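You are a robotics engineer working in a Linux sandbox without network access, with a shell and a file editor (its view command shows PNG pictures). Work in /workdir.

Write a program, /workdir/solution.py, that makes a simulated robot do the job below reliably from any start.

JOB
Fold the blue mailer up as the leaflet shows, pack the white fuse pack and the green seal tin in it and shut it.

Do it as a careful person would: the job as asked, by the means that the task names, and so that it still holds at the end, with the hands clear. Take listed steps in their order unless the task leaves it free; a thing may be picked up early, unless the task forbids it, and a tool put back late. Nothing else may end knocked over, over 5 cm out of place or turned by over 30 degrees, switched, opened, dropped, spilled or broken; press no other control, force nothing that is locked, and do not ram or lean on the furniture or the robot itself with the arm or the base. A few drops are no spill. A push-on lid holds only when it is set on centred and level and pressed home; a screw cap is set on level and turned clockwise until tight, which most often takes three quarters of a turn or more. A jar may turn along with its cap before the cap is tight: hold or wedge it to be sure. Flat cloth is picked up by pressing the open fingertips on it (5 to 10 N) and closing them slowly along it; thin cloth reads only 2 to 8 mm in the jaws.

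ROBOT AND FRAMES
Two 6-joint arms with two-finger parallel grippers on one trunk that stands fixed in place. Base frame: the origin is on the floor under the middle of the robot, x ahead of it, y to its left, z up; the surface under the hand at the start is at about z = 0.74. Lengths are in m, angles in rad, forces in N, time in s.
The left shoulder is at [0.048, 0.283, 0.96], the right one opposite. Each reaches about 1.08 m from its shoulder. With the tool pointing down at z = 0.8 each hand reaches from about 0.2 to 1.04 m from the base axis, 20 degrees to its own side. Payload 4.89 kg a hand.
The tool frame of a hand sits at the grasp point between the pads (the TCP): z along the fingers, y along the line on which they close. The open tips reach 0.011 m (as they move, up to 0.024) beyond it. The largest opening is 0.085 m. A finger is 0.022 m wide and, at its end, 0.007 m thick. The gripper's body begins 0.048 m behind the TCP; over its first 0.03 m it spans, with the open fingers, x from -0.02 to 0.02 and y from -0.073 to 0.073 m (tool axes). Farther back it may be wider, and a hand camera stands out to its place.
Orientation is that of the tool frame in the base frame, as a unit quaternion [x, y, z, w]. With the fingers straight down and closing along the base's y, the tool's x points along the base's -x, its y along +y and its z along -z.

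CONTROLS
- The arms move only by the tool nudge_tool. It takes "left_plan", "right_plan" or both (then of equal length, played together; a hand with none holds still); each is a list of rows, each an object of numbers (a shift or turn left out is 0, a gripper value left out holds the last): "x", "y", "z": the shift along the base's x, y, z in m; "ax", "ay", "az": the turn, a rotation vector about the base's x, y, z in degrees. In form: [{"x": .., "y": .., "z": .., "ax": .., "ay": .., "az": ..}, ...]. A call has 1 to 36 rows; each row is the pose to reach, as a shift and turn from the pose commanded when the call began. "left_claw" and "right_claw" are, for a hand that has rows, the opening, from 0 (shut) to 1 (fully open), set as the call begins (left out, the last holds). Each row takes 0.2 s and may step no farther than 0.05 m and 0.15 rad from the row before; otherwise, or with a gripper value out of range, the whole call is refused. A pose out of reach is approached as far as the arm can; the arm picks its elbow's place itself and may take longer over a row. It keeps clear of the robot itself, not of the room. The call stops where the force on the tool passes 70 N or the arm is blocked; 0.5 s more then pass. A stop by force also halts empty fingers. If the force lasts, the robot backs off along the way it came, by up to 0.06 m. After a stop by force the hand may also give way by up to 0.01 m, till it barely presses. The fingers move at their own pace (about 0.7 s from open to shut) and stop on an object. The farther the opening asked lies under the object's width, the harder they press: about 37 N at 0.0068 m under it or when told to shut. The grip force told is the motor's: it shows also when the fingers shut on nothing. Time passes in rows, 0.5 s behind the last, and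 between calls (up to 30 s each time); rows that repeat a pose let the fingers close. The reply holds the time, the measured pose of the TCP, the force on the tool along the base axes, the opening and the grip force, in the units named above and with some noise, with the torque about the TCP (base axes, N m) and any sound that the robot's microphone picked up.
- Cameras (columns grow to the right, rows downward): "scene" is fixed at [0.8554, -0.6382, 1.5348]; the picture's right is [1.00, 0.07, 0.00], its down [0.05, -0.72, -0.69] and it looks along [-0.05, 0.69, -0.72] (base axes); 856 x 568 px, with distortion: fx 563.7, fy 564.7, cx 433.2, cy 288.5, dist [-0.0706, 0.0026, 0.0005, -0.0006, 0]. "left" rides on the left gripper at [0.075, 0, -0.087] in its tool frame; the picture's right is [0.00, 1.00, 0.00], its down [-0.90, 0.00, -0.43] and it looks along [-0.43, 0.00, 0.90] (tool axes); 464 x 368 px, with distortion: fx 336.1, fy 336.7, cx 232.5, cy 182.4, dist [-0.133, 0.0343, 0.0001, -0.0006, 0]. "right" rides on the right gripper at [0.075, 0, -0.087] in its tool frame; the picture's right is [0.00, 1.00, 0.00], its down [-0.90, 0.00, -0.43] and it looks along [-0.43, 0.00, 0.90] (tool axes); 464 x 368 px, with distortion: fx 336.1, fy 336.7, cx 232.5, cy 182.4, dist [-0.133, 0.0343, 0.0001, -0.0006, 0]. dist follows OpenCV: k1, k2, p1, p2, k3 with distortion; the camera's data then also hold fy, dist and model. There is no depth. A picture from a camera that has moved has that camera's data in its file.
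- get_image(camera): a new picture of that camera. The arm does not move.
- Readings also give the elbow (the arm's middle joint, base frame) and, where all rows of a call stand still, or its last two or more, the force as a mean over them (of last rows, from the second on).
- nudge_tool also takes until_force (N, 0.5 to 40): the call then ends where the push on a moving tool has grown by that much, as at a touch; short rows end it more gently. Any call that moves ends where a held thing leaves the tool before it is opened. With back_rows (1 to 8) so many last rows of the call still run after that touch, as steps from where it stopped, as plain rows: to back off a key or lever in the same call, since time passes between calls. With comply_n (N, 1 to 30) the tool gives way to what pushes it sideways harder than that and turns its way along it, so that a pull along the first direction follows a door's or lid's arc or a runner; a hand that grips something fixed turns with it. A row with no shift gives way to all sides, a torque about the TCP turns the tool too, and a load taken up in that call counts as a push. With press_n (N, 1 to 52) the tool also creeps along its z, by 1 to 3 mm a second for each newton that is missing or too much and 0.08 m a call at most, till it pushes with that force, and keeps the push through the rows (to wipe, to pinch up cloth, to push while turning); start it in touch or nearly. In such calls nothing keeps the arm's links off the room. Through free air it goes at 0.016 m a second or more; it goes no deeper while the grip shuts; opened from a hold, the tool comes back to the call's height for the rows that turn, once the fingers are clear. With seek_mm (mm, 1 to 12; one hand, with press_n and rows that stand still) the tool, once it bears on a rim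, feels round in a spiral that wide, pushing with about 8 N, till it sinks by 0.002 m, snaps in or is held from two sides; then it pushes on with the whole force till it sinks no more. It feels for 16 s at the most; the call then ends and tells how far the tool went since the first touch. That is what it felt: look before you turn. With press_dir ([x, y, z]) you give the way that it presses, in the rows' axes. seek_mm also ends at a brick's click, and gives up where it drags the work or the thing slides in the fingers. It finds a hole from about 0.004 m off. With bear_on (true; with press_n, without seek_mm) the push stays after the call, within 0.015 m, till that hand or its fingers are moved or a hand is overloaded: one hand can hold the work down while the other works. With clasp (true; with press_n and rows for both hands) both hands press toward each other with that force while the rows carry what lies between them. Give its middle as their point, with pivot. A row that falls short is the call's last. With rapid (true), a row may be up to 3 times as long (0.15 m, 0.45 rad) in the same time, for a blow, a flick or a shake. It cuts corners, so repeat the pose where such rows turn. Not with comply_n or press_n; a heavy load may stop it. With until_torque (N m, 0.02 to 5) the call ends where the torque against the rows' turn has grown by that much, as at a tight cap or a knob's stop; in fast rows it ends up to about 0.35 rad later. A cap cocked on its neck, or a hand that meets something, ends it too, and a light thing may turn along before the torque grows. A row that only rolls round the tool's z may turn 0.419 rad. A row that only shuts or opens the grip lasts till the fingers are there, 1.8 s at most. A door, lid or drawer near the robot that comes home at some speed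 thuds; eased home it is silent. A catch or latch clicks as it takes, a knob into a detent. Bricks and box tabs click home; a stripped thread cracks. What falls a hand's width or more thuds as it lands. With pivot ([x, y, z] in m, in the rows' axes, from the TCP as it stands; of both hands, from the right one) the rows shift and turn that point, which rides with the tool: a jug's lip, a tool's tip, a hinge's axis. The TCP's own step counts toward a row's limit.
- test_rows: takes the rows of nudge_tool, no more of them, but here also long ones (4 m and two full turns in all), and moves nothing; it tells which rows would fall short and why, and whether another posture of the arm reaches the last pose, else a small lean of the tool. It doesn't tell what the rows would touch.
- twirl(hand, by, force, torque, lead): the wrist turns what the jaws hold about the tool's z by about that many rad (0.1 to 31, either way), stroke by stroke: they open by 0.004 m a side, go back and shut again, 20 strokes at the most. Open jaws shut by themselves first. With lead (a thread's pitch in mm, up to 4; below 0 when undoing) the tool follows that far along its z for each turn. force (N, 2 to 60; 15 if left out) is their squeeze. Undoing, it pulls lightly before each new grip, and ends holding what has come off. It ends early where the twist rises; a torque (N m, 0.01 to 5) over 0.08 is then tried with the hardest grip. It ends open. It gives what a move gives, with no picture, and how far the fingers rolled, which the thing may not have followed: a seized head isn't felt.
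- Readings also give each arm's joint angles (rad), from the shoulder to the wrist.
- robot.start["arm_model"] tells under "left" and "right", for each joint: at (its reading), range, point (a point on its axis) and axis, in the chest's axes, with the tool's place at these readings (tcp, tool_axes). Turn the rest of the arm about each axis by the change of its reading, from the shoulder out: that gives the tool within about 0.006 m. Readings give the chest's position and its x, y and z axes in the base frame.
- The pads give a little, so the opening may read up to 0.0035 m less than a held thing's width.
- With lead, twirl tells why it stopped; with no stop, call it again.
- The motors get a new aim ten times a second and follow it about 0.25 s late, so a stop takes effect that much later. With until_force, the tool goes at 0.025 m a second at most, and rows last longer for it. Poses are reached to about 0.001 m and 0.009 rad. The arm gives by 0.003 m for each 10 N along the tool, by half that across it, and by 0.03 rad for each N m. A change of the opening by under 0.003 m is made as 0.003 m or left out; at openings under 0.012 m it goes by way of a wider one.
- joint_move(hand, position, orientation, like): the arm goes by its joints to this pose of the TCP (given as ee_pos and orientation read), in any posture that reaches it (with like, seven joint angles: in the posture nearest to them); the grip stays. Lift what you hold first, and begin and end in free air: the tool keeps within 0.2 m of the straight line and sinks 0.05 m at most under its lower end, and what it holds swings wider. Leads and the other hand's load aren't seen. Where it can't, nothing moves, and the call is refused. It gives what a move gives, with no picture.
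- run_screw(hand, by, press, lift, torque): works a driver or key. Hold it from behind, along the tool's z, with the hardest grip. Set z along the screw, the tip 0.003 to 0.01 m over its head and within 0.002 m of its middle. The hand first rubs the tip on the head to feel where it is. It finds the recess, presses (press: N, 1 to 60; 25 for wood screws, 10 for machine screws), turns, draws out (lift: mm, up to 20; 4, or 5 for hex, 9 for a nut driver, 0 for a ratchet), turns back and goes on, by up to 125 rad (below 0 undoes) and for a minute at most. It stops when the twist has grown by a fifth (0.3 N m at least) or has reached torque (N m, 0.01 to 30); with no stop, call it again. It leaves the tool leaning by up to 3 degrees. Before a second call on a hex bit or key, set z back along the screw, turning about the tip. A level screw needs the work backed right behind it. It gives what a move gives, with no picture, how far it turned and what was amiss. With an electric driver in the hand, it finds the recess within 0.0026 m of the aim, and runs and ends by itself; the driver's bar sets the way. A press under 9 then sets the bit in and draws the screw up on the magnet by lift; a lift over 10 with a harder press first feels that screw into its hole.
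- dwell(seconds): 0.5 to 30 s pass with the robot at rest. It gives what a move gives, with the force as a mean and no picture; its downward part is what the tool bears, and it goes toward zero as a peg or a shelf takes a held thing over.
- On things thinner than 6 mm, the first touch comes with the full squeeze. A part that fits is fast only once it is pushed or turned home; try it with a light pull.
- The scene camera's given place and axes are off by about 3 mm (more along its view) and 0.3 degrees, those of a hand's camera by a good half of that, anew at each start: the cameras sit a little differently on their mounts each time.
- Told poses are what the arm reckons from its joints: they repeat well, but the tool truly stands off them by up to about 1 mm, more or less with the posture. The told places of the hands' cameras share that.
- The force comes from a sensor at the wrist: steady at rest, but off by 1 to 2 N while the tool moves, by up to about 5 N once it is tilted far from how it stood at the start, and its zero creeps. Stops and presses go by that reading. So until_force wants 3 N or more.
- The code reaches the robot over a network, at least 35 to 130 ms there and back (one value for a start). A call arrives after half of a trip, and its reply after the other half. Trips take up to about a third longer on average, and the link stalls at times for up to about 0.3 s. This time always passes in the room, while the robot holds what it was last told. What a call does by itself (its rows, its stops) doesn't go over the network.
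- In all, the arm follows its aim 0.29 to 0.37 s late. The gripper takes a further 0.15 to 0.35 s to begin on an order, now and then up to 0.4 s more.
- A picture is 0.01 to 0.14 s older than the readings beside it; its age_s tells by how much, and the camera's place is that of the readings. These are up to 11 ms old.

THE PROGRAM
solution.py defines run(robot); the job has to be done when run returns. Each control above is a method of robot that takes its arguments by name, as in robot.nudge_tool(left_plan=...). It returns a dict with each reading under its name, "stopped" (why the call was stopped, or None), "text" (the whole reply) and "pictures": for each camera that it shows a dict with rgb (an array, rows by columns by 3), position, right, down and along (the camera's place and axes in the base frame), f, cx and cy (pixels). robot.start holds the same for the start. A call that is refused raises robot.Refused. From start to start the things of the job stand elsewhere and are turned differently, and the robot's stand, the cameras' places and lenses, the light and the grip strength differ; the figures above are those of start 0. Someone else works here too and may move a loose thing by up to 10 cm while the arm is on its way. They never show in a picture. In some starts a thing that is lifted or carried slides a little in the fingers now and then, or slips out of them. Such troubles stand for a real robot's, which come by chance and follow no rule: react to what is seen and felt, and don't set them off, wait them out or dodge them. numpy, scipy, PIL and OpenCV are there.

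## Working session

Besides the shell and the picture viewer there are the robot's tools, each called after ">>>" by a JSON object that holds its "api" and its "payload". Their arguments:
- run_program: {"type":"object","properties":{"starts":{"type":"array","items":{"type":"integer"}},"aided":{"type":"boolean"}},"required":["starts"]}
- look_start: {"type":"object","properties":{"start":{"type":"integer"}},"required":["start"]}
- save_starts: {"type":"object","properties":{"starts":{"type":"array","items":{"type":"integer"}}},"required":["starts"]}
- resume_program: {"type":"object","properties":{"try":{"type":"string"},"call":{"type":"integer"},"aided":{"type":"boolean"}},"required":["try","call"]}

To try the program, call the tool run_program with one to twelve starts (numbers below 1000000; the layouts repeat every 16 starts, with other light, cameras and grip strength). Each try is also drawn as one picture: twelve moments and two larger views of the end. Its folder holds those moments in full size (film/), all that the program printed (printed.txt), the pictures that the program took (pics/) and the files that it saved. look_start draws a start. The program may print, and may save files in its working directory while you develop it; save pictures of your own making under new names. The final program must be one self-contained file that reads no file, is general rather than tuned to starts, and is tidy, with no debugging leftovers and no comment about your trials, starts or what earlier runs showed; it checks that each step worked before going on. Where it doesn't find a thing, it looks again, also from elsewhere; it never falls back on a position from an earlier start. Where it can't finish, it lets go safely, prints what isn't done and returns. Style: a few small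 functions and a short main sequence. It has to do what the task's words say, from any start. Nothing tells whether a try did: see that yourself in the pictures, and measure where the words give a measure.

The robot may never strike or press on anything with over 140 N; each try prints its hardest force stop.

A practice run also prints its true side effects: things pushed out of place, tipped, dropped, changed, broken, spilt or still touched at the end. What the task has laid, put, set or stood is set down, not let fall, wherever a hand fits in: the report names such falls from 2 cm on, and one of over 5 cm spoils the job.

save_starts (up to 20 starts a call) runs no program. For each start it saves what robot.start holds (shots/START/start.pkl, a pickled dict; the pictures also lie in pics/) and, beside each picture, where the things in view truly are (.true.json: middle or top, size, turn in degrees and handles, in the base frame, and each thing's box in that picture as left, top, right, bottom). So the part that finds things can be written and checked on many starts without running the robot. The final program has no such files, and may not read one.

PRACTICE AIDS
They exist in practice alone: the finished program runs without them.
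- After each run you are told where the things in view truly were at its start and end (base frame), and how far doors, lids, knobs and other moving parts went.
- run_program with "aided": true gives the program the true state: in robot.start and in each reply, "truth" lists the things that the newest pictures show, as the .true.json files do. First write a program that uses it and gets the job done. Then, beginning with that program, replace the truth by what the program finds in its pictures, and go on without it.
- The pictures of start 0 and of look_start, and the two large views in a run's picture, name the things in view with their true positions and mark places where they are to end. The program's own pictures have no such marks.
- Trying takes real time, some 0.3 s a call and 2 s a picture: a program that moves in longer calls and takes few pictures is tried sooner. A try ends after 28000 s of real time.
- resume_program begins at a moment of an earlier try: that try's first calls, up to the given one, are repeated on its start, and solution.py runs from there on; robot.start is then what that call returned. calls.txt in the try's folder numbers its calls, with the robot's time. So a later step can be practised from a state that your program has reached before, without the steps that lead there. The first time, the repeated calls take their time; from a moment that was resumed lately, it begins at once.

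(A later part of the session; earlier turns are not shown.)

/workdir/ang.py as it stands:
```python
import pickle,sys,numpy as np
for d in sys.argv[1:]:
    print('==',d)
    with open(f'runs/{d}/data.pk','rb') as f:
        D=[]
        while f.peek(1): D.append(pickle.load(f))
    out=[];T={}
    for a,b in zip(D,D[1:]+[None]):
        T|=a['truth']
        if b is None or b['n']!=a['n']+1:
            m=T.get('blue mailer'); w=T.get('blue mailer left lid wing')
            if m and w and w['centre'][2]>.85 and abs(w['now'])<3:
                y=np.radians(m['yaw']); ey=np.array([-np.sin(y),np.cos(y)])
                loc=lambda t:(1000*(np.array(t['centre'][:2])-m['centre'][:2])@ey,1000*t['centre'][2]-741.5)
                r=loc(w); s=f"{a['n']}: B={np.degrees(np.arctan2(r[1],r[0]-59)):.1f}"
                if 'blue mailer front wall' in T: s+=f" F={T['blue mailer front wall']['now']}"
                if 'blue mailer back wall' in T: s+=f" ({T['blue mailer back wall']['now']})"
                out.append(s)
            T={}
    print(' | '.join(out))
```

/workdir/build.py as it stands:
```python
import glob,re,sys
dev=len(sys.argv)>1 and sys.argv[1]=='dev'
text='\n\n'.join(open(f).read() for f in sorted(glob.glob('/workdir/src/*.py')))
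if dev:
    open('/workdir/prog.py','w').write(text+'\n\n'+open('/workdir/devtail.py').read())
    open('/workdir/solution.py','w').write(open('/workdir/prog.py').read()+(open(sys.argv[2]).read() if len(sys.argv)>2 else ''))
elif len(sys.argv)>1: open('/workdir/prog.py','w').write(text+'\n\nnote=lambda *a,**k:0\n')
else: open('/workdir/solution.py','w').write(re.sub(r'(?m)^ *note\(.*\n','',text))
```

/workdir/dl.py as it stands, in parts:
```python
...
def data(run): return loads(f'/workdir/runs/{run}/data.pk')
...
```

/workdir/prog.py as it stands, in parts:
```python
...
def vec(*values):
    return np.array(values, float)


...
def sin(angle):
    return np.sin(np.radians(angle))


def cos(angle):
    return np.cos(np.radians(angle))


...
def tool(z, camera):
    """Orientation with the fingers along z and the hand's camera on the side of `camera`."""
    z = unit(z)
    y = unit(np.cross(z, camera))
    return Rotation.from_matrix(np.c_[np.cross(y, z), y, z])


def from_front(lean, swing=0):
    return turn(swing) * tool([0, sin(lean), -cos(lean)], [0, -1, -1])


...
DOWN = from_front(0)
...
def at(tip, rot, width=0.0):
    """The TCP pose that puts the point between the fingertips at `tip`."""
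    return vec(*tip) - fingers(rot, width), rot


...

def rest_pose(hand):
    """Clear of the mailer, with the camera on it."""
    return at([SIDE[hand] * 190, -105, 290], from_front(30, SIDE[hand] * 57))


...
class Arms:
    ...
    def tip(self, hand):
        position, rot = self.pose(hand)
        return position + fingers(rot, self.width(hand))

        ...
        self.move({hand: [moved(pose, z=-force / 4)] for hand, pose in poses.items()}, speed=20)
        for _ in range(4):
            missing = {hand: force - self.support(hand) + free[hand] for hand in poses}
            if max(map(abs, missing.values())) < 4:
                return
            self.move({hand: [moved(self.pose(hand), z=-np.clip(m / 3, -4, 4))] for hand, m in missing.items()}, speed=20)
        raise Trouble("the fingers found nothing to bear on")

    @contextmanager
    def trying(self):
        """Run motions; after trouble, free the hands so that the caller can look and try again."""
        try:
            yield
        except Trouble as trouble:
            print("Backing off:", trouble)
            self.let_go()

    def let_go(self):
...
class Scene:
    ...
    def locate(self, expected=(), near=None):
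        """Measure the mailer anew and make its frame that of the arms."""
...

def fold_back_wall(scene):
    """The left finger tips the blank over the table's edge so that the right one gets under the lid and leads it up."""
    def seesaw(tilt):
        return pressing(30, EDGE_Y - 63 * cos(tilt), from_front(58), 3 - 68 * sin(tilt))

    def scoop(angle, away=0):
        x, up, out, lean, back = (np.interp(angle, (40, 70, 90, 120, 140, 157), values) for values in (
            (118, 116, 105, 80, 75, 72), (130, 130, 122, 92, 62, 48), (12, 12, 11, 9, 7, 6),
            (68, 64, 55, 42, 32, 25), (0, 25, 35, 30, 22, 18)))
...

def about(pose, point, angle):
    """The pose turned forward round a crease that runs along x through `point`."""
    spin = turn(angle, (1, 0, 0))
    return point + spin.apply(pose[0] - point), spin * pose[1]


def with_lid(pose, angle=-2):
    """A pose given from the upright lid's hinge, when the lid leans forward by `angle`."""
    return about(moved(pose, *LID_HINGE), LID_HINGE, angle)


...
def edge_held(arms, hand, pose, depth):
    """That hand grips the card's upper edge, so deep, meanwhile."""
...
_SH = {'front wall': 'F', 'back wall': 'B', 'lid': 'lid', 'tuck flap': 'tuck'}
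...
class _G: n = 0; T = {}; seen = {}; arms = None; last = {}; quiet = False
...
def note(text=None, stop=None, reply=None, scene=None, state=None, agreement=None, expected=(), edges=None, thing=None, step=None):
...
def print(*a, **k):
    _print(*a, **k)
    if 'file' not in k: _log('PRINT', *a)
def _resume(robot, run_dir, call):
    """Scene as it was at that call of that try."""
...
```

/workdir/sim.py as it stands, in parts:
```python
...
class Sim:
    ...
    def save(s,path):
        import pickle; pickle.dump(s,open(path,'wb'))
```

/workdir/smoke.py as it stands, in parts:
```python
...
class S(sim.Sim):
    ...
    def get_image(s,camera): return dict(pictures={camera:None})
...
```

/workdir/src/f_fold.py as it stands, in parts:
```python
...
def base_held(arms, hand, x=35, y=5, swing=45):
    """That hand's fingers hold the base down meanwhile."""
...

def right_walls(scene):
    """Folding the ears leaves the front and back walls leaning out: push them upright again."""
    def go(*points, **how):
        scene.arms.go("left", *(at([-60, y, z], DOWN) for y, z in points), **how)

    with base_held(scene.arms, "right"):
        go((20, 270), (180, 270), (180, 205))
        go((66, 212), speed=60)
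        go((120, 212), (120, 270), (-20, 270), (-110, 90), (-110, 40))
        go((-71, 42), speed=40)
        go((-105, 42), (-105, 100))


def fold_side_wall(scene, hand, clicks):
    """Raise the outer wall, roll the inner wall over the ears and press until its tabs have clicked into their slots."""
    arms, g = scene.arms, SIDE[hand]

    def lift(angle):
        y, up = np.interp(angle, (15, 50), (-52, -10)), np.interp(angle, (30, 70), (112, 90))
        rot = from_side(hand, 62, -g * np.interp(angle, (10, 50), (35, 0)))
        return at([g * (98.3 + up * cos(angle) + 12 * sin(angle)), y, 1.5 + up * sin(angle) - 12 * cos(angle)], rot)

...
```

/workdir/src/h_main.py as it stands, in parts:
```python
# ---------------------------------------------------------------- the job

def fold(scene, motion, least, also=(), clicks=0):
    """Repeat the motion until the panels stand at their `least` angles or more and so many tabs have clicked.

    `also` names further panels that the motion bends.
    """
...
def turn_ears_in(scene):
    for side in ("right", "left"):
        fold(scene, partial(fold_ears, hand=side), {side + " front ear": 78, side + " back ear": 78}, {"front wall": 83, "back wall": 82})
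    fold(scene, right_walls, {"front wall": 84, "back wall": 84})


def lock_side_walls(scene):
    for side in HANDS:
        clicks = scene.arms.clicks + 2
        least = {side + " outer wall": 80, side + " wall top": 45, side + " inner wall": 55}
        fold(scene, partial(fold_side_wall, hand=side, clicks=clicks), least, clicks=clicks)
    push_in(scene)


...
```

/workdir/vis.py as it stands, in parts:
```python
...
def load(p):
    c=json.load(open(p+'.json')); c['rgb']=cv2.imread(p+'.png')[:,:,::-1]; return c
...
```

>>> {"api": "resume_program", "payload": {"try": "041_start22", "call": 34, "aided": true}}

```text
start 22: the program ran to its end; ended at 62 s after 12 calls; force stops 1, the hardest at 70 N; side effects: kit box is still touched; kit box lid is still touched; picture: runs/045_start22/film.png
truly, at the start (base frame, m): blue mailer middle [0.814, -0.127, 0.741], turned 140.0 degrees; white fuse pack middle [0.825, 0.283, 0.749], turned 8.0 degrees; blue mailer inside top [0.811, -0.13, 0.743], turned 140.0 degrees; green seal tin middle [0.652, -0.491, 0.749], turned 42.0 degrees; blue mailer tuck flap middle [0.643, -0.329, 0.741], turned to -0.0 degrees (shut 90.0, open 0.0); blue mailer lid middle [0.698, -0.264, 0.741], turned to -0.0 degrees (shut 90.0, open 0.0); blue mailer left lid wing middle [0.782, -0.336, 0.741], turned to 0.0 degrees (shut 90.0, open 0.0); blue mailer right lid wing middle [0.613, -0.193, 0.741], turned to 0.0 degrees (shut 90.0, open 0.0); blue mailer right inner wall middle [0.661, 0.002, 0.741], turned to 0.0 degrees (shut 90.0, open 0.0); blue mailer back wall middle [0.755, -0.196, 0.741], turned to -0.0 degrees (shut 90.0, open 0.0); blue mailer right wall top middle [0.688, -0.02, 0.741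], turned to 0.0 degrees (shut 90.0, open 0.0); blue mailer left back ear middle [0.849, -0.273, 0.741], turned to 0.0 degrees (shut 90.0, open 0.0); blue mailer right back ear middle [0.663, -0.117, 0.741], turned to 0.0 degrees (shut 90.0, open 0.0); blue mailer right outer wall middle [0.714, -0.043, 0.741], turned to -0.0 degrees (shut 90.0, open 0.0); blue mailer right front ear middle [0.778, 0.02, 0.741], turned to -0.0 degrees (shut 90.0, open 0.0); blue mailer left outer wall middle [0.913, -0.21, 0.741], turned to -0.0 degrees (shut 90.0, open 0.0)
truly, at the end (base frame, m): blue mailer middle [0.813, -0.108, 0.741], turned 140.0 degrees; white fuse pack middle [0.71, 0.399, 0.749], turned 0.0 degrees; blue mailer inside top [0.81, -0.111, 0.743], turned 140.0 degrees; green seal tin middle [0.652, -0.491, 0.749], turned 42.0 degrees; blue mailer right outer wall middle [0.713, -0.025, 0.742], turned to 0.0 degrees (shut 90.0, open 0.0); blue mailer left lid wing middle [0.782, -0.317, 0.742], turned to 0.3 degrees (shut 90.0, open 0.0); blue mailer back wall middle [0.755, -0.178, 0.741], turned to -0.0 degrees (shut 90.0, open 0.0); blue mailer lid middle [0.698, -0.246, 0.741], turned to 0.0 degrees (shut 90.0, open 0.0); blue mailer left back ear middle [0.848, -0.254, 0.742], turned to 0.2 degrees (shut 90.0, open 0.0); blue mailer right front ear middle [0.777, 0.038, 0.742], turned to 0.0 degrees (shut 90.0, open 0.0); blue mailer right wall top middle [0.686, -0.002, 0.742], turned to -0.0 degrees (shut 90.0, open 0.0); blue mailer front wall middle [0.871, -0.039, 0.742], turned to 0.1 degrees (shut 90.0, open 0.0); blue mailer right back ear middle [0.663, -0.099, 0.742], turned to 0.1 degrees (shut 90.0, open 0.0); blue mailer right inner wall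 middle [0.66, 0.02, 0.742], turned to -0.0 degrees (shut 90.0, open 0.0); blue mailer tuck flap middle [0.643, -0.311, 0.742], turned to 0.0 degrees (shut 90.0, open 0.0); blue mailer left outer wall middle [0.912, -0.192, 0.742], turned to 0.0 degrees (shut 90.0, open 0.0)
truly, parts that move: blue mailer tuck flap turns from 90 (shut) to 0 (open) degrees: -0 at the start, -0 to -0 on the way, 0 at the end; blue mailer lid turns from 90 (shut) to 0 (open) degrees: -0 at the start, -0 to -0 on the way, 0 at the end; blue mailer left lid wing turns from 90 (shut) to 0 (open) degrees: 0 at the start, 0 to 0.3 on the way, 0.3 at the end; blue mailer right lid wing turns from 90 (shut) to 0 (open) degrees: 0 at the start, 0 to 0 on the way, 0 at the end; blue mailer right inner wall turns from 90 (shut) to 0 (open) degrees: 0 at the start, 0 to 0 on the way, -0 at the end; blue mailer back wall turns from 90 (shut) to 0 (open) degrees: -0 at the start, -0 to -0 on the way, -0 at the end; blue mailer right wall top turns from 90 (shut) to 0 (open) degrees: 0 at the start, 0 to 0 on the way, -0 at the end; blue mailer left back ear turns from 90 (shut) to 0 (open) degrees: 0 at the start, 0 to 0.2 on the way, 0.2 at the end
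```

```bash
cd /workdir && grep -v PRINT runs/045_start22/log.txt | cut -c1-210; python3 - <<'E'
from PIL import Image
import glob
fs=sorted(glob.glob('/workdir/runs/045_start22/pics/*.png'))[-3:]
print(fs)
ims=[Image.open(f).convert('RGB') for f in fs]
W=Image.new('RGB',(1600,440)); x=0
for i,im in enumerate(ims):
    im=im.resize((int(im.width*440/im.height),440)); 
    W.paste(im.crop((max(0,(im.width-530)//2),0,max(0,(im.width-530)//2)+530,440)),(x,0)); x+=533
W.save('/workdir/view/a.png')
E
```

```text
39    rows 20 l[-5  2 12]w0 r[-1  1 12]w0
40    [0.814, -0.127, 0.741] 140.0 0 finger in box [-64.6 131.3] z 4.6 {} l[-5  2 12]w0 r[-1  1 12]w0
41    row 1 l[-5  2 12]w0 r[-1  0 12]w0
42    row 2 l[ 1 -4 11]w0 r[ 1 -5 12]w0
43    row 3 l[ 2 -4  8]w0 r[ 1 -4 12]w0
44    STOP stopped in row 1 (right hand): the force on the tool passed its limit at 70 N (the readings are from after the l[0 0 0]w0 r[0 1 1]w0 []
44    row 4 l[0 0 0]w0 r[0 1 1]w0
['/workdir/runs/045_start22/pics/049_right.png', '/workdir/runs/045_start22/pics/055_right.png', '/workdir/runs/045_start22/pics/056_scene.png']
```

View /workdir/view/a.png

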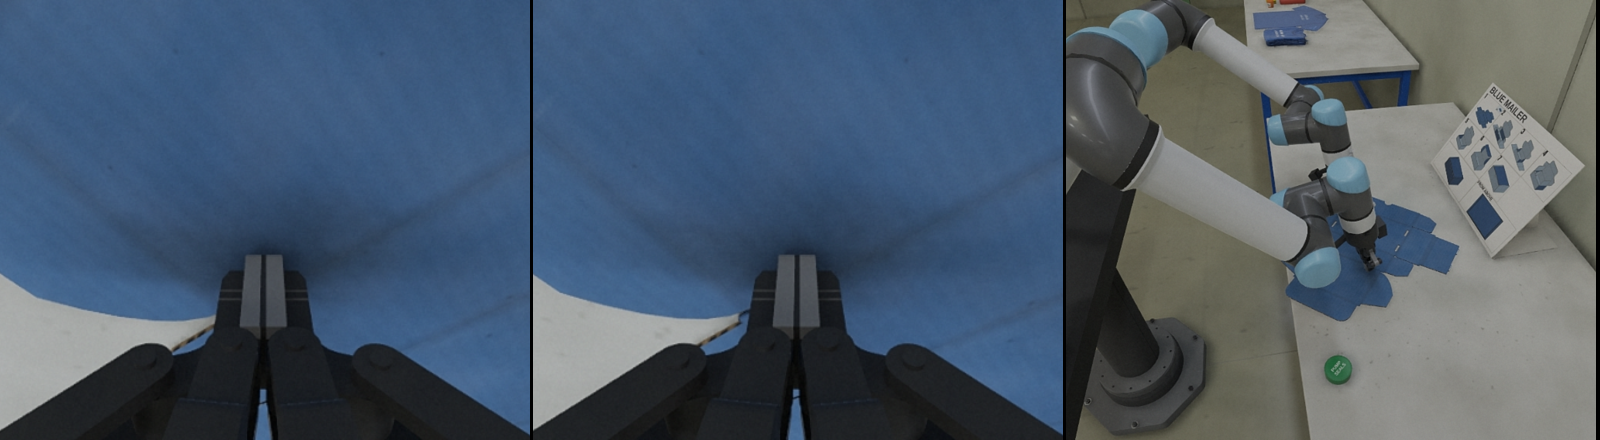

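```bash
cd /workdir && python3 - <<'E'
p='src/f_fold.py'; s=open(p).read()
old=s[s.index("def right_walls(scene):"):s.index("def fold_side_wall")]
new='''def square_up(scene):
    """Folding leaves the right wing bent in and both walls leaning out, in the way of the side walls: push them straight."""
    def go(x, *points, **how):
        scene.arms.go("right", *(at([x, y, z], DOWN) for y, z in points), **how)

    with base_held(scene.arms, "left"):
        go(133, (10, 200), (30, 122))
        go(133, (82, 122), speed=40)
        go(133, (45, 122), (45, 270))
        go(60, (180, 270), (180, 205))
        go(60, (68, 212), speed=60)
        go(60, (120, 212), (120, 270), (-20, 270), (-110, 90), (-110, 40))
        go(60, (-71, 42), speed=40)
        go(60, (-105, 42), (-105, 100))


'''
s=s.replace(old,new); open(p,'w').write(s)
p='src/h_main.py'; s=open(p).read()
s=s.replace('''    fold(scene, right_walls, {"front wall": 84, "back wall": 84})
''','''    fold(scene, square_up, UPRIGHT)
''')
s=s.replace('''def lock_side_walls(scene):
''','''def lock_side_wall(scene, side, clicks):
    if any(scene.mailer[name] < angle for name, angle in UPRIGHT.items()):
        fold(scene, square_up, UPRIGHT)
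    fold_side_wall(scene, side, clicks)


def lock_side_walls(scene):
''')
s=s.replace("fold(scene, partial(fold_side_wall, hand=side, clicks=clicks), least, clicks=clicks)","fold(scene, partial(lock_side_wall, side=side, clicks=clicks), least, dict.fromkeys(UPRIGHT, 88), clicks)")
s=s.replace('''# ---------------------------------------------------------------- the job

''','''# ---------------------------------------------------------------- the job

UPRIGHT = {"front wall": 84, "back wall": 84}


''')
open(p,'w').write(s)
E
cat > snip.py <<'E'

def angles(robot, tag, cams=('scene', 'right')):
    _G.seen = {}
    for c in cams: robot.get_image(camera=c)
    m = _G.seen.get('blue mailer')
    note(text=f"{tag} {m and (m['centre'], m['yaw'], m['tilt'])} " + ' '.join(f"{_SH[k[12:]]}={v['now']:.0f}" for k, v in _G.seen.items() if 'now' in v and _SH[k[12:]] in ('F', 'B', 'Rw', 'Ro', 'Rt', 'Ri', 'Rfe', 'Rbe', 'lid')))

def run(robot):
    scene = _resume(robot, '041_start20', 153); arms = scene.arms
    move = arms.move
    def spy(paths, **k):
        r = move(paths, **k)
        if 'right' in paths: angles(robot, str(arms.tip('right')))
        return r
    arms.move = spy
    square_up(scene)
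    arms.move = move
    scene.locate(dict.fromkeys(UPRIGHT, 88))
    lock_side_walls(scene); angles(robot, 'locked')
E
python3 build.py dev snip.py
```

```text
(no output)
```

>>> {"api": "resume_program", "payload": {"try": "041_start20", "call": 153, "aided": true}}

```text
start 20: the program ran to its end; ended at 466 s after 105 calls; force stops 0; side effects: none; picture: runs/046_start20/film.png
truly, at the start (base frame, m): blue mailer middle [0.727, 0.085, 0.741], turned -105.0 degrees; white fuse pack middle [0.962, 0.362, 0.749], turned -3.0 degrees; blue mailer inside top [0.73, 0.084, 0.743], turned -105.0 degrees; green seal tin middle [0.719, -0.257, 0.749], turned 127.0 degrees; blue mailer right inner wall middle [0.677, -0.108, 0.741], turned to 0.0 degrees (shut 90.0, open 0.0); blue mailer right wall top middle [0.685, -0.075, 0.741], turned to 0.0 degrees (shut 90.0, open 0.0); blue mailer left inner wall middle [0.776, 0.278, 0.741], turned to 0.0 degrees (shut 90.0, open 0.0); blue mailer left front ear middle [0.671, 0.225, 0.741], turned to -0.0 degrees (shut 90.0, open 0.0); blue mailer right outer wall middle [0.694, -0.041, 0.741], turned to -0.0 degrees (shut 90.0, open 0.0); blue mailer right front ear middle [0.61, -0.01, 0.741], turned to -0.0 degrees (shut 90.0, open 0.0); blue mailer left wall top middle [0.768, 0.244, 0.741], turned to 0.0 degrees (shut 90.0, open 0.0); blue mailer left outer wall middle [0.759, 0.211, 0.741], turned to -0.0 degrees (shut 90.0, open 0.0); blue mailer right back ear middle [0.783, -0.055, 0.741], turned to 0.0 degrees (shut 90.0, open 0.0); blue mailer left back ear middle [0.843, 0.18, 0.741], turned to 0.0 degrees (shut 90.0, open 0.0); blue mailer right lid wing middle [0.873, -0.067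, 0.741], turned to 0.0 degrees (shut 90.0, open 0.0); blue mailer front wall middle [0.639, 0.107, 0.741], turned to 0.0 degrees (shut 90.0, open 0.0)
truly, at the end (base frame, m): blue mailer middle [0.705, 0.001, 0.741], turned -89.0 degrees; white fuse pack middle [0.735, 0.401, 0.749], turned 0.0 degrees; blue mailer inside top [0.709, 0.001, 0.743], turned -89.0 degrees; green seal tin middle [0.83, -0.4, 0.749], turned 127.0 degrees; blue mailer right lid wing middle [0.765, -0.109, 0.863], turned to 5.7 degrees (shut 90.0, open 0.0); blue mailer left lid wing middle [0.765, 0.112, 0.863], turned to 0.1 degrees (shut 90.0, open 0.0); blue mailer tuck flap middle [0.768, 0.002, 0.947], turned to -0.0 degrees (shut 90.0, open 0.0); blue mailer right wall top middle [0.706, -0.094, 0.805], turned to 89.3 degrees (shut 90.0, open 0.0); blue mailer left wall top middle [0.704, 0.096, 0.805], turned to 90.4 degrees (shut 90.0, open 0.0); blue mailer right front ear middle [0.673, -0.095, 0.772], turned to 89.5 degrees (shut 90.0, open 0.0); blue mailer right outer wall middle [0.706, -0.098, 0.773], turned to 89.6 degrees (shut 90.0, open 0.0); blue mailer left outer wall middle [0.704, 0.099, 0.773], turned to 89.6 degrees (shut 90.0, open 0.0); blue mailer right inner wall middle [0.706, -0.09, 0.774], turned to 90.1 degrees (shut 90.0, open 0.0); blue mailer left inner wall middle [0.704, 0.092, 0.773], turned to 89.0 degrees (shut 90.0, open 0.0); blue mailer lid middle [0.766, 0.002, 0.862], turned to -0.5 degrees (shut 90.0, open 0.0); blue mailer right back ear middle [0.739, -0.094, 0.772], turned to 89.5 degrees (shut 90.0, open 0.0)
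truly, parts that move: blue mailer right inner wall turns from 90 (shut) to 0 (open) degrees: 0 at the start, -10.3 to 110.2 on the way, 90.1 at the end; blue mailer right wall top turns from 90 (shut) to 0 (open) degrees: 0 at the start, -8.5 to 99.6 on the way, 89.3 at the end; blue mailer left inner wall turns from 90 (shut) to 0 (open) degrees: 0 at the start, 0 to 109.7 on the way, 89 at the end; blue mailer left front ear turns from 90 (shut) to 0 (open) degrees: -0 at the start, -0 to 90 on the way, 89.5 at the end; blue mailer right outer wall turns from 90 (shut) to 0 (open) degrees: -0 at the start, -0 to 90.4 on the way, 89.6 at the end; blue mailer right front ear turns from 90 (shut) to 0 (open) degrees: -0 at the start, -0 to 91.8 on the way, 89.5 at the end; blue mailer left wall top turns from 90 (shut) to 0 (open) degrees: 0 at the start, 0 to 99.5 on the way, 90.4 at the end; blue mailer left outer wall turns from 90 (shut) to 0 (open) degrees: -0 at the start, -0 to 90.4 on the way, 89.6 at the end
```

```bash
cd /workdir && grep -v PRINT runs/046_start20/log.txt | cut -c1-190; python3 ang.py 046_start20 | tail -c 200
```

```text
161    [133.  30. 122.] ([0.61, -0.001, 0.741], -89.0, 0) Rw=6 B=79 F=83 Rbe=92 lid=0 Rfe=92 Ro=0 l[-4  2 20]w0 r[0 0 0]w0
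164    [133.  82. 122.] ([0.61, -0.001, 0.741], -89.0, 0) Rw=4 F=83 B=72 Rbe=92 lid=0 Rfe=92 l[-3  2 20]w0 r[0 0 0]w0
167    [133.  45. 270.] ([0.61, -0.001, 0.741], -89.0, 0) F=83 B=72 lid=0 Rfe=92 Rbe=92 Ro=0 l[-3  2 20]w0 r[ 0  0 -1]w0
170    [ 60. 180. 205.] ([0.61, -0.001, 0.741], -89.0, 0) F=83 B=72 lid=0 Rfe=92 Rbe=92 Rw=4 l[-3  2 20]w0 r[0 0 0]w0
173    [ 60.  68. 212.] ([0.61, -0.001, 0.741], -89.0, 0) B=91 F=83 lid=0 Rw=4 Rbe=92 Rfe=92 l[-2  1 20]w0 r[1 0 0]w0
176    [  60. -110.   40.] ([0.61, -0.001, 0.741], -89.0, 0) B=91 F=83 Rfe=92 lid=0 Rbe=92 Ro=0 l[-3  1 20]w0 r[0 0 0]w0
179    [ 60. -71.  42.] ([0.61, -0.001, 0.741], -89.0, 0) Rfe=92 F=91 B=91 Rbe=92 lid=0 Ro=0 Rt=0 l[-2  1 20]w0 r[-1  0  1]w0
182    [  60. -105.  100.] ([0.61, -0.001, 0.741], -89.0, 0) B=91 F=89 lid=0 Rfe=92 Rbe=92 Rw=4 l[-1  1 19]w0 r[0 0 0]w0
185    [ 190. -105.  290.] ([0.61, -0.001, 0.741], -89.0, 0) B=91 F=89 lid=0 Rbe=92 Rfe=92 Ro=0 l[-2  2 20]w0 r[-1  0  0]w0
190 LOC [609.6  -0.7 -89. ] err [-0.4  0.3  0. ] ag 0.97 F=89(89) B=91(91)   t=348.1
212    HEARD click, click
212    pressed l[-2  0 16]w0 r[-1  0 18]w0
219 LOC [612.4  -0.  -90. ] err [ 1.4  1.  -1. ] ag 0.97 Lo=92(90) Lt=84(90) Li=83(89) F=88 B=91   t=398.8
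230    STOP stopped in row 3 (right hand): the held thing left the tool; the commanded pose is now the measured one l[1 0 2]w0 r[-1  1  3]w55 []
243    HEARD click, click
243    pressed l[ 3  1 21]w0 r[-5  0 16]w0
250 LOC [614.    0.4 -89.3] err [ 2.   0.4 -0.3] ag 0.97 Ro=91(90) Rt=84(89) Ri=82(90) F=88 B=89   t=451.1
256 LOC [706.5   1.4 -89.9] err [ 1.5  0.4 -0.9] ag 0.96    t=464.2
258    locked ([0.705, 0.001, 0.741], -89.0, 0) Rw=6 Rt=89 Rfe=90 Ro=90 Ri=90 lid=-0 Rbe=90 l[0 0 0]w0 r[-1 -1  1]w0
.9) | 173: B=91.0 F=82.8 (90.8) | 176: B=91.0 F=82.8 (90.7) | 179: B=91.0 F=91.0 (90.7) | 182: B=91.0 F=88.6 (90.7) | 185: B=91.0 F=88.6 (90.7) | 190: B=91.0 | 219: B=90.0 | 250: B=88.6 | 258: B=88.6
```

```bash
cd /workdir && python3 - <<'E'
p='src/f_fold.py'; s=open(p).read()
old=s[s.index("def square_up(scene):"):s.index("def fold_side_wall")]
new='''def square_up(scene):
    """Folding leaves the right wing bent in and both walls leaning out, in the way of the side walls: set them straight."""
    def on_wing(wall, wing):
        pose = at([87 + 30 * cos(wing), 59 - 30 * sin(wing), 135], from_front(0, 90 - wing), 3)
        return about(pose, vec(0, 59, 1.5), wall - 90)

    arms = scene.arms
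    with base_held(arms, "left"):
        with edge_held(arms, "right", on_wing(scene.mailer["back wall"], 3), 25):
            arms.go("right", on_wing(91, -8), speed=40, spin=15)
        arms.go("right", at([60, -110, 90], DOWN), at([60, -110, 40], DOWN))
        arms.go("right", at([60, -71, 42], DOWN), speed=40)
        arms.go("right", at([60, -105, 42], DOWN), at([60, -105, 100], DOWN))


'''
s=s.replace(old,new)
g=open('src/g_lid.py').read()
ab=g[g.index("def about("):g.index("def with_lid")]
eh=g[g.index("@contextmanager\ndef edge_held"):g.index("@contextmanager\ndef box_held")]
g=g.replace(ab,'').replace(eh,'')
s=s.replace("def fold_back_wall(scene):",eh+"def fold_back_wall(scene):")
open(p,'w').write(s); open('src/g_lid.py','w').write(g)
a=open('src/a_core.py').read()
a=a.replace("def rest_pose(hand):",ab+"def rest_pose(hand):"); open('src/a_core.py','w').write(a)
E
python3 build.py lib; python3 -c "
from prog import *
print(from_front(0,90).as_matrix().round(2), tool([0,0,-1],[1,0,0]).as_matrix().round(2))"; python3 build.py dev snip.py
```

```text
[[ 1. -0.  0.]
 [-0. -1. -0.]
 [ 0.  0. -1.]] [[ 1.  0.  0.]
 [ 0. -1.  0.]
 [ 0.  0. -1.]]
```

>>> {"api": "resume_program", "payload": {"try": "041_start20", "call": 153, "aided": true}}

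```text
start 20: the program ran to its end; ended at 468 s after 113 calls; force stops 0; side effects: none; picture: runs/047_start20/film.png
truly, at the start (base frame, m): blue mailer middle [0.727, 0.085, 0.741], turned -105.0 degrees; white fuse pack middle [0.962, 0.362, 0.749], turned -3.0 degrees; blue mailer inside top [0.73, 0.084, 0.743], turned -105.0 degrees; green seal tin middle [0.719, -0.257, 0.749], turned 127.0 degrees; blue mailer right inner wall middle [0.677, -0.108, 0.741], turned to 0.0 degrees (shut 90.0, open 0.0); blue mailer right wall top middle [0.685, -0.075, 0.741], turned to 0.0 degrees (shut 90.0, open 0.0); blue mailer left inner wall middle [0.776, 0.278, 0.741], turned to 0.0 degrees (shut 90.0, open 0.0); blue mailer left front ear middle [0.671, 0.225, 0.741], turned to -0.0 degrees (shut 90.0, open 0.0); blue mailer right outer wall middle [0.694, -0.041, 0.741], turned to -0.0 degrees (shut 90.0, open 0.0); blue mailer right front ear middle [0.61, -0.01, 0.741], turned to -0.0 degrees (shut 90.0, open 0.0); blue mailer left wall top middle [0.768, 0.244, 0.741], turned to 0.0 degrees (shut 90.0, open 0.0); blue mailer left outer wall middle [0.759, 0.211, 0.741], turned to -0.0 degrees (shut 90.0, open 0.0); blue mailer right back ear middle [0.783, -0.055, 0.741], turned to 0.0 degrees (shut 90.0, open 0.0); blue mailer left back ear middle [0.843, 0.18, 0.741], turned to 0.0 degrees (shut 90.0, open 0.0); blue mailer right lid wing middle [0.873, -0.067, 0.741], turned to 0.0 degrees (shut 90.0, open 0.0); blue mailer front wall middle [0.639, 0.107, 0.741], turned to 0.0 degrees (shut 90.0, open 0.0)
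truly, at the end (base frame, m): blue mailer middle [0.705, 0.001, 0.741], turned -89.0 degrees; white fuse pack middle [0.735, 0.401, 0.749], turned 0.0 degrees; blue mailer inside top [0.709, 0.001, 0.743], turned -89.0 degrees; green seal tin middle [0.83, -0.4, 0.749], turned 127.0 degrees; blue mailer left lid wing middle [0.763, 0.113, 0.863], turned to 0.1 degrees (shut 90.0, open 0.0); blue mailer right lid wing middle [0.768, -0.108, 0.863], turned to -0.5 degrees (shut 90.0, open 0.0); blue mailer tuck flap middle [0.767, 0.003, 0.947], turned to -0.0 degrees (shut 90.0, open 0.0); blue mailer left wall top middle [0.703, 0.096, 0.805], turned to 88.4 degrees (shut 90.0, open 0.0); blue mailer right wall top middle [0.707, -0.094, 0.804], turned to 91.5 degrees (shut 90.0, open 0.0); blue mailer right front ear middle [0.674, -0.095, 0.772], turned to 89.5 degrees (shut 90.0, open 0.0); blue mailer left outer wall middle [0.703, 0.1, 0.773], turned to 89.6 degrees (shut 90.0, open 0.0); blue mailer right outer wall middle [0.707, -0.097, 0.773], turned to 89.6 degrees (shut 90.0, open 0.0); blue mailer left inner wall middle [0.703, 0.093, 0.774], turned to 91.0 degrees (shut 90.0, open 0.0); blue mailer right inner wall middle [0.707, -0.09, 0.773], turned to 87.8 degrees (shut 90.0, open 0.0); blue mailer lid middle [0.765, 0.003, 0.862], turned to -0.1 degrees (shut 90.0, open 0.0); blue mailer right back ear middle [0.74, -0.093, 0.772], turned to 89.5 degrees (shut 90.0, open 0.0)
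truly, parts that move: blue mailer right inner wall turns from 90 (shut) to 0 (open) degrees: 0 at the start, 0 to 107.2 on the way, 87.8 at the end; blue mailer right wall top turns from 90 (shut) to 0 (open) degrees: 0 at the start, 0 to 99.6 on the way, 91.5 at the end; blue mailer left inner wall turns from 90 (shut) to 0 (open) degrees: 0 at the start, 0 to 108.7 on the way, 91 at the end; blue mailer left front ear turns from 90 (shut) to 0 (open) degrees: -0 at the start, -0 to 90.3 on the way, 89.5 at the end; blue mailer right outer wall turns from 90 (shut) to 0 (open) degrees: -0 at the start, -0 to 90.4 on the way, 89.6 at the end; blue mailer right front ear turns from 90 (shut) to 0 (open) degrees: -0 at the start, -0 to 91.8 on the way, 89.5 at the end; blue mailer left wall top turns from 90 (shut) to 0 (open) degrees: 0 at the start, 0 to 99.6 on the way, 88.4 at the end; blue mailer left outer wall turns from 90 (shut) to 0 (open) degrees: -0 at the start, -0 to 90.4 on the way, 89.6 at the end
```

```bash
cd /workdir && grep -v "PRINT {" runs/047_start20/log.txt | cut -c1-190
```

```text
161    [117.   90.3 178.7] ([0.61, -0.001, 0.741], -89.0, 0) B=79 F=83 Rw=6 lid=0 Rbe=92 Rfe=92 l[-3  2 20]w0 r[0 0 0]w40
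164    [117.   83.9 144.3] ([0.61, -0.001, 0.741], -89.0, 0) Rw=6 B=79 F=83 lid=0 Rbe=92 Rfe=92 l[-3  2 20]w0 r[0 0 0]w40
167    [117.   82.1 134.5] ([0.61, -0.001, 0.741], -89.0, 0) Rw=6 B=79 F=83 lid=0 Rbe=92 Rfe=92 l[-3  2 21]w0 r[0 0 0]w40
170    [117.   81.8 133. ] ([0.61, -0.001, 0.741], -89.0, 0) Rw=3 B=80 F=83 lid=0 Rbe=92 Rfe=92 l[-3  2 20]w0 r[1 0 0]w3
173    [116.7  60.8 135. ] ([0.61, -0.001, 0.741], -89.0, 0) Rw=-8 B=91 F=83 lid=0 Rbe=92 Rfe=92 l[-2  1 19]w0 r[ 1  1 -1]w3
176    [116.7  60.8 135.5] ([0.61, -0.001, 0.741], -89.0, 0) Rw=-0 B=89 F=83 lid=-0 Rbe=92 Rfe=92 l[-3  2 20]w0 r[0 0 0]w30
179    [116.7  60.1 180.5] ([0.61, -0.001, 0.741], -89.0, 0) B=89 F=83 Rw=-0 lid=-0 Rbe=92 Rfe=92 l[-3  1 19]w0 r[1 0 0]w30
182    [120.  -20.  290.3] ([0.61, -0.001, 0.741], -89.0, 0) B=89 F=83 lid=-0 Rbe=92 Rfe=92 Ro=0 l[-2  1 19]w0 r[0 0 0]w30
185    [  60.  -110.    40.3] ([0.61, -0.001, 0.741], -89.0, 0) B=89 F=83 Rfe=92 lid=-0 Rbe=92 Ro=0 l[-3  1 20]w0 r[0 0 0]w30
188    [ 60.  -71.   42.3] ([0.61, -0.001, 0.741], -89.0, 0) Rfe=92 F=91 B=89 Rbe=92 lid=-0 Ro=0 Rt=0 l[-2  1 20]w0 r[-1  0  0]w30
191    [  60.  -105.   100.3] ([0.61, -0.001, 0.741], -89.0, 0) B=89 F=89 lid=-0 Rfe=92 Rbe=92 Ro=0 l[-1  2 19]w0 r[0 0 0]w30
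194    [ 190.1 -105.1  290.3] ([0.61, -0.001, 0.741], -89.0, 0) B=89 F=89 lid=-0 Rbe=92 Rfe=92 Ro=0 l[-2  1 20]w0 r[-1  0  1]w30
199 LOC [610.1  -1.5 -88.9] err [ 0.1 -0.5  0.1] ag 0.97 F=89(89) B=89(89)   t=353.6
212    STOP stopped in row 1 (left hand): the held thing left the tool; the commanded pose is now the measured one l[2 0 0]w30 r[-1  0  3]w0 []
222    HEARD click, click
222    pressed l[-1  0 14]w0 r[-1 -1 19]w0
229 LOC [611.4  -0.9 -89.3] err [ 0.4  0.1 -0.3] ag 0.97 Lo=91(90) Lt=85(88) Li=81(91) F=88 B=89   t=404.8
251    HEARD click, click
251    pressed l[ 0 -1 18]w0 r[-4  0 17]w0
258 LOC [613.4  -1.1 -88.8] err [ 1.4 -0.1  0.2] ag 0.97 Ro=92(90) Rt=81(92) Ri=82(88) F=88 B=89   t=455.2
264 LOC [706.6   1.4 -88.8] err [1.6 0.4 0.2] ag 0.97    t=467.1
266    locked ([0.705, 0.001, 0.741], -89.0, 0) Rw=-0 Rt=92 Rfe=90 Ro=90 Ri=88 lid=-0 Rbe=90 l[1 0 0]w0 r[-1 -1  1]w0
```

```bash
cd /workdir && cat > moves.py <<'E'
import pickle,sys,numpy as np
for d in sys.argv[1:]:
    with open(f'runs/{d}/data.pk','rb') as f:
        D=[]
        while f.peek(1): D.append(pickle.load(f))
    print(d)
    for name in ('white fuse pack','green seal tin'):
        last=None;out=[]
        for a in D:
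            t=a['truth'].get(name)
            if t:
                p=np.array(t['centre'])*1000
                if last is None or np.linalg.norm(p-last)>2.5: out.append(f"{a['n']}:({p[0]:.0f},{p[1]:.0f},{p[2]-740:.0f},{t['yaw']:.0f})"); last=p
        print('   ',name[6:],' '.join(out))
E
python3 moves.py $(ls runs | grep ^041); python3 build.py dev && python3 smoke.py 2>&1 | tail -2
```

```text
041_start16
    fuse pack 2:(860,373,9,157) 257:(722,25,12,180) 266:(721,49,12,-179) 318:(726,50,12,-180)
    seal tin 2:(828,-282,9,-148) 22:(878,-402,9,-148) 282:(720,-27,12,-149) 318:(724,-26,12,-150)
041_start17
    fuse pack 2:(774,336,9,82) 22:(712,400,9,0) 279:(708,26,12,-1) 288:(707,49,12,0) 323:(710,49,12,-1) 340:(714,50,12,-1)
    seal tin 2:(655,-207,9,48) 35:(832,-400,9,48) 304:(703,-26,12,46) 323:(706,-26,12,45) 362:(710,-25,12,45)
041_start19
    fuse pack 2:(778,302,9,98) 22:(711,400,9,180) 242:(709,25,12,178) 251:(709,48,12,179) 303:(715,48,12,178)
    seal tin 2:(804,-399,9,-124) 267:(705,-28,12,-125) 303:(710,-27,12,-126)
041_start20
    fuse pack 2:(962,362,9,-3) 23:(735,401,9,0) 277:(709,31,12,-1) 286:(709,54,12,0) 321:(713,54,12,0) 338:(717,55,12,-1)
    seal tin 2:(719,-257,9,127) 37:(830,-400,9,127) 302:(706,-23,12,127) 321:(709,-22,12,126) 338:(712,-21,12,125) 385:(715,-21,12,125)
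041_start22
    fuse pack 2:(825,283,9,8) 31:(710,399,9,0) 276:(702,29,12,1) 285:(702,51,12,2) 337:(706,53,12,1)
    seal tin 2:(652,-491,9,42) 301:(704,-23,12,43) 337:(707,-22,12,42)
041_start23
    fuse pack 2:(817,351,9,-121) 22:(709,400,9,-180) 250:(703,29,12,-179) 259:(702,52,12,-178) 311:(705,53,12,-178)
    seal tin 2:(814,-238,9,40) 35:(829,-400,9,42) 275:(702,-24,12,44) 334:(706,-24,12,44)
041_start24
    fuse pack 2:(910,285,9,46) 22:(710,399,9,0) 253:(709,26,12,-1) 262:(709,49,12,0) 315:(715,50,12,-1) 362:(719,49,12,-2)
    seal tin 2:(906,-343,9,-154) 35:(829,-401,9,-154) 279:(704,-26,12,-155) 315:(709,-25,12,-156) 362:(713,-26,12,-157)
041_start25
    fuse pack 2:(705,282,9,61) 23:(709,400,9,0) 262:(708,25,12,0) 271:(707,48,12,1) 323:(712,49,12,0) 370:(715,49,12,0)
    seal tin 2:(825,-389,9,158) 287:(706,-27,12,158) 323:(709,-26,12,157) 370:(713,-27,12,157)
349 PRINT The mailer is folded, packed and shut.
The mailer is folded, packed and shut.
```

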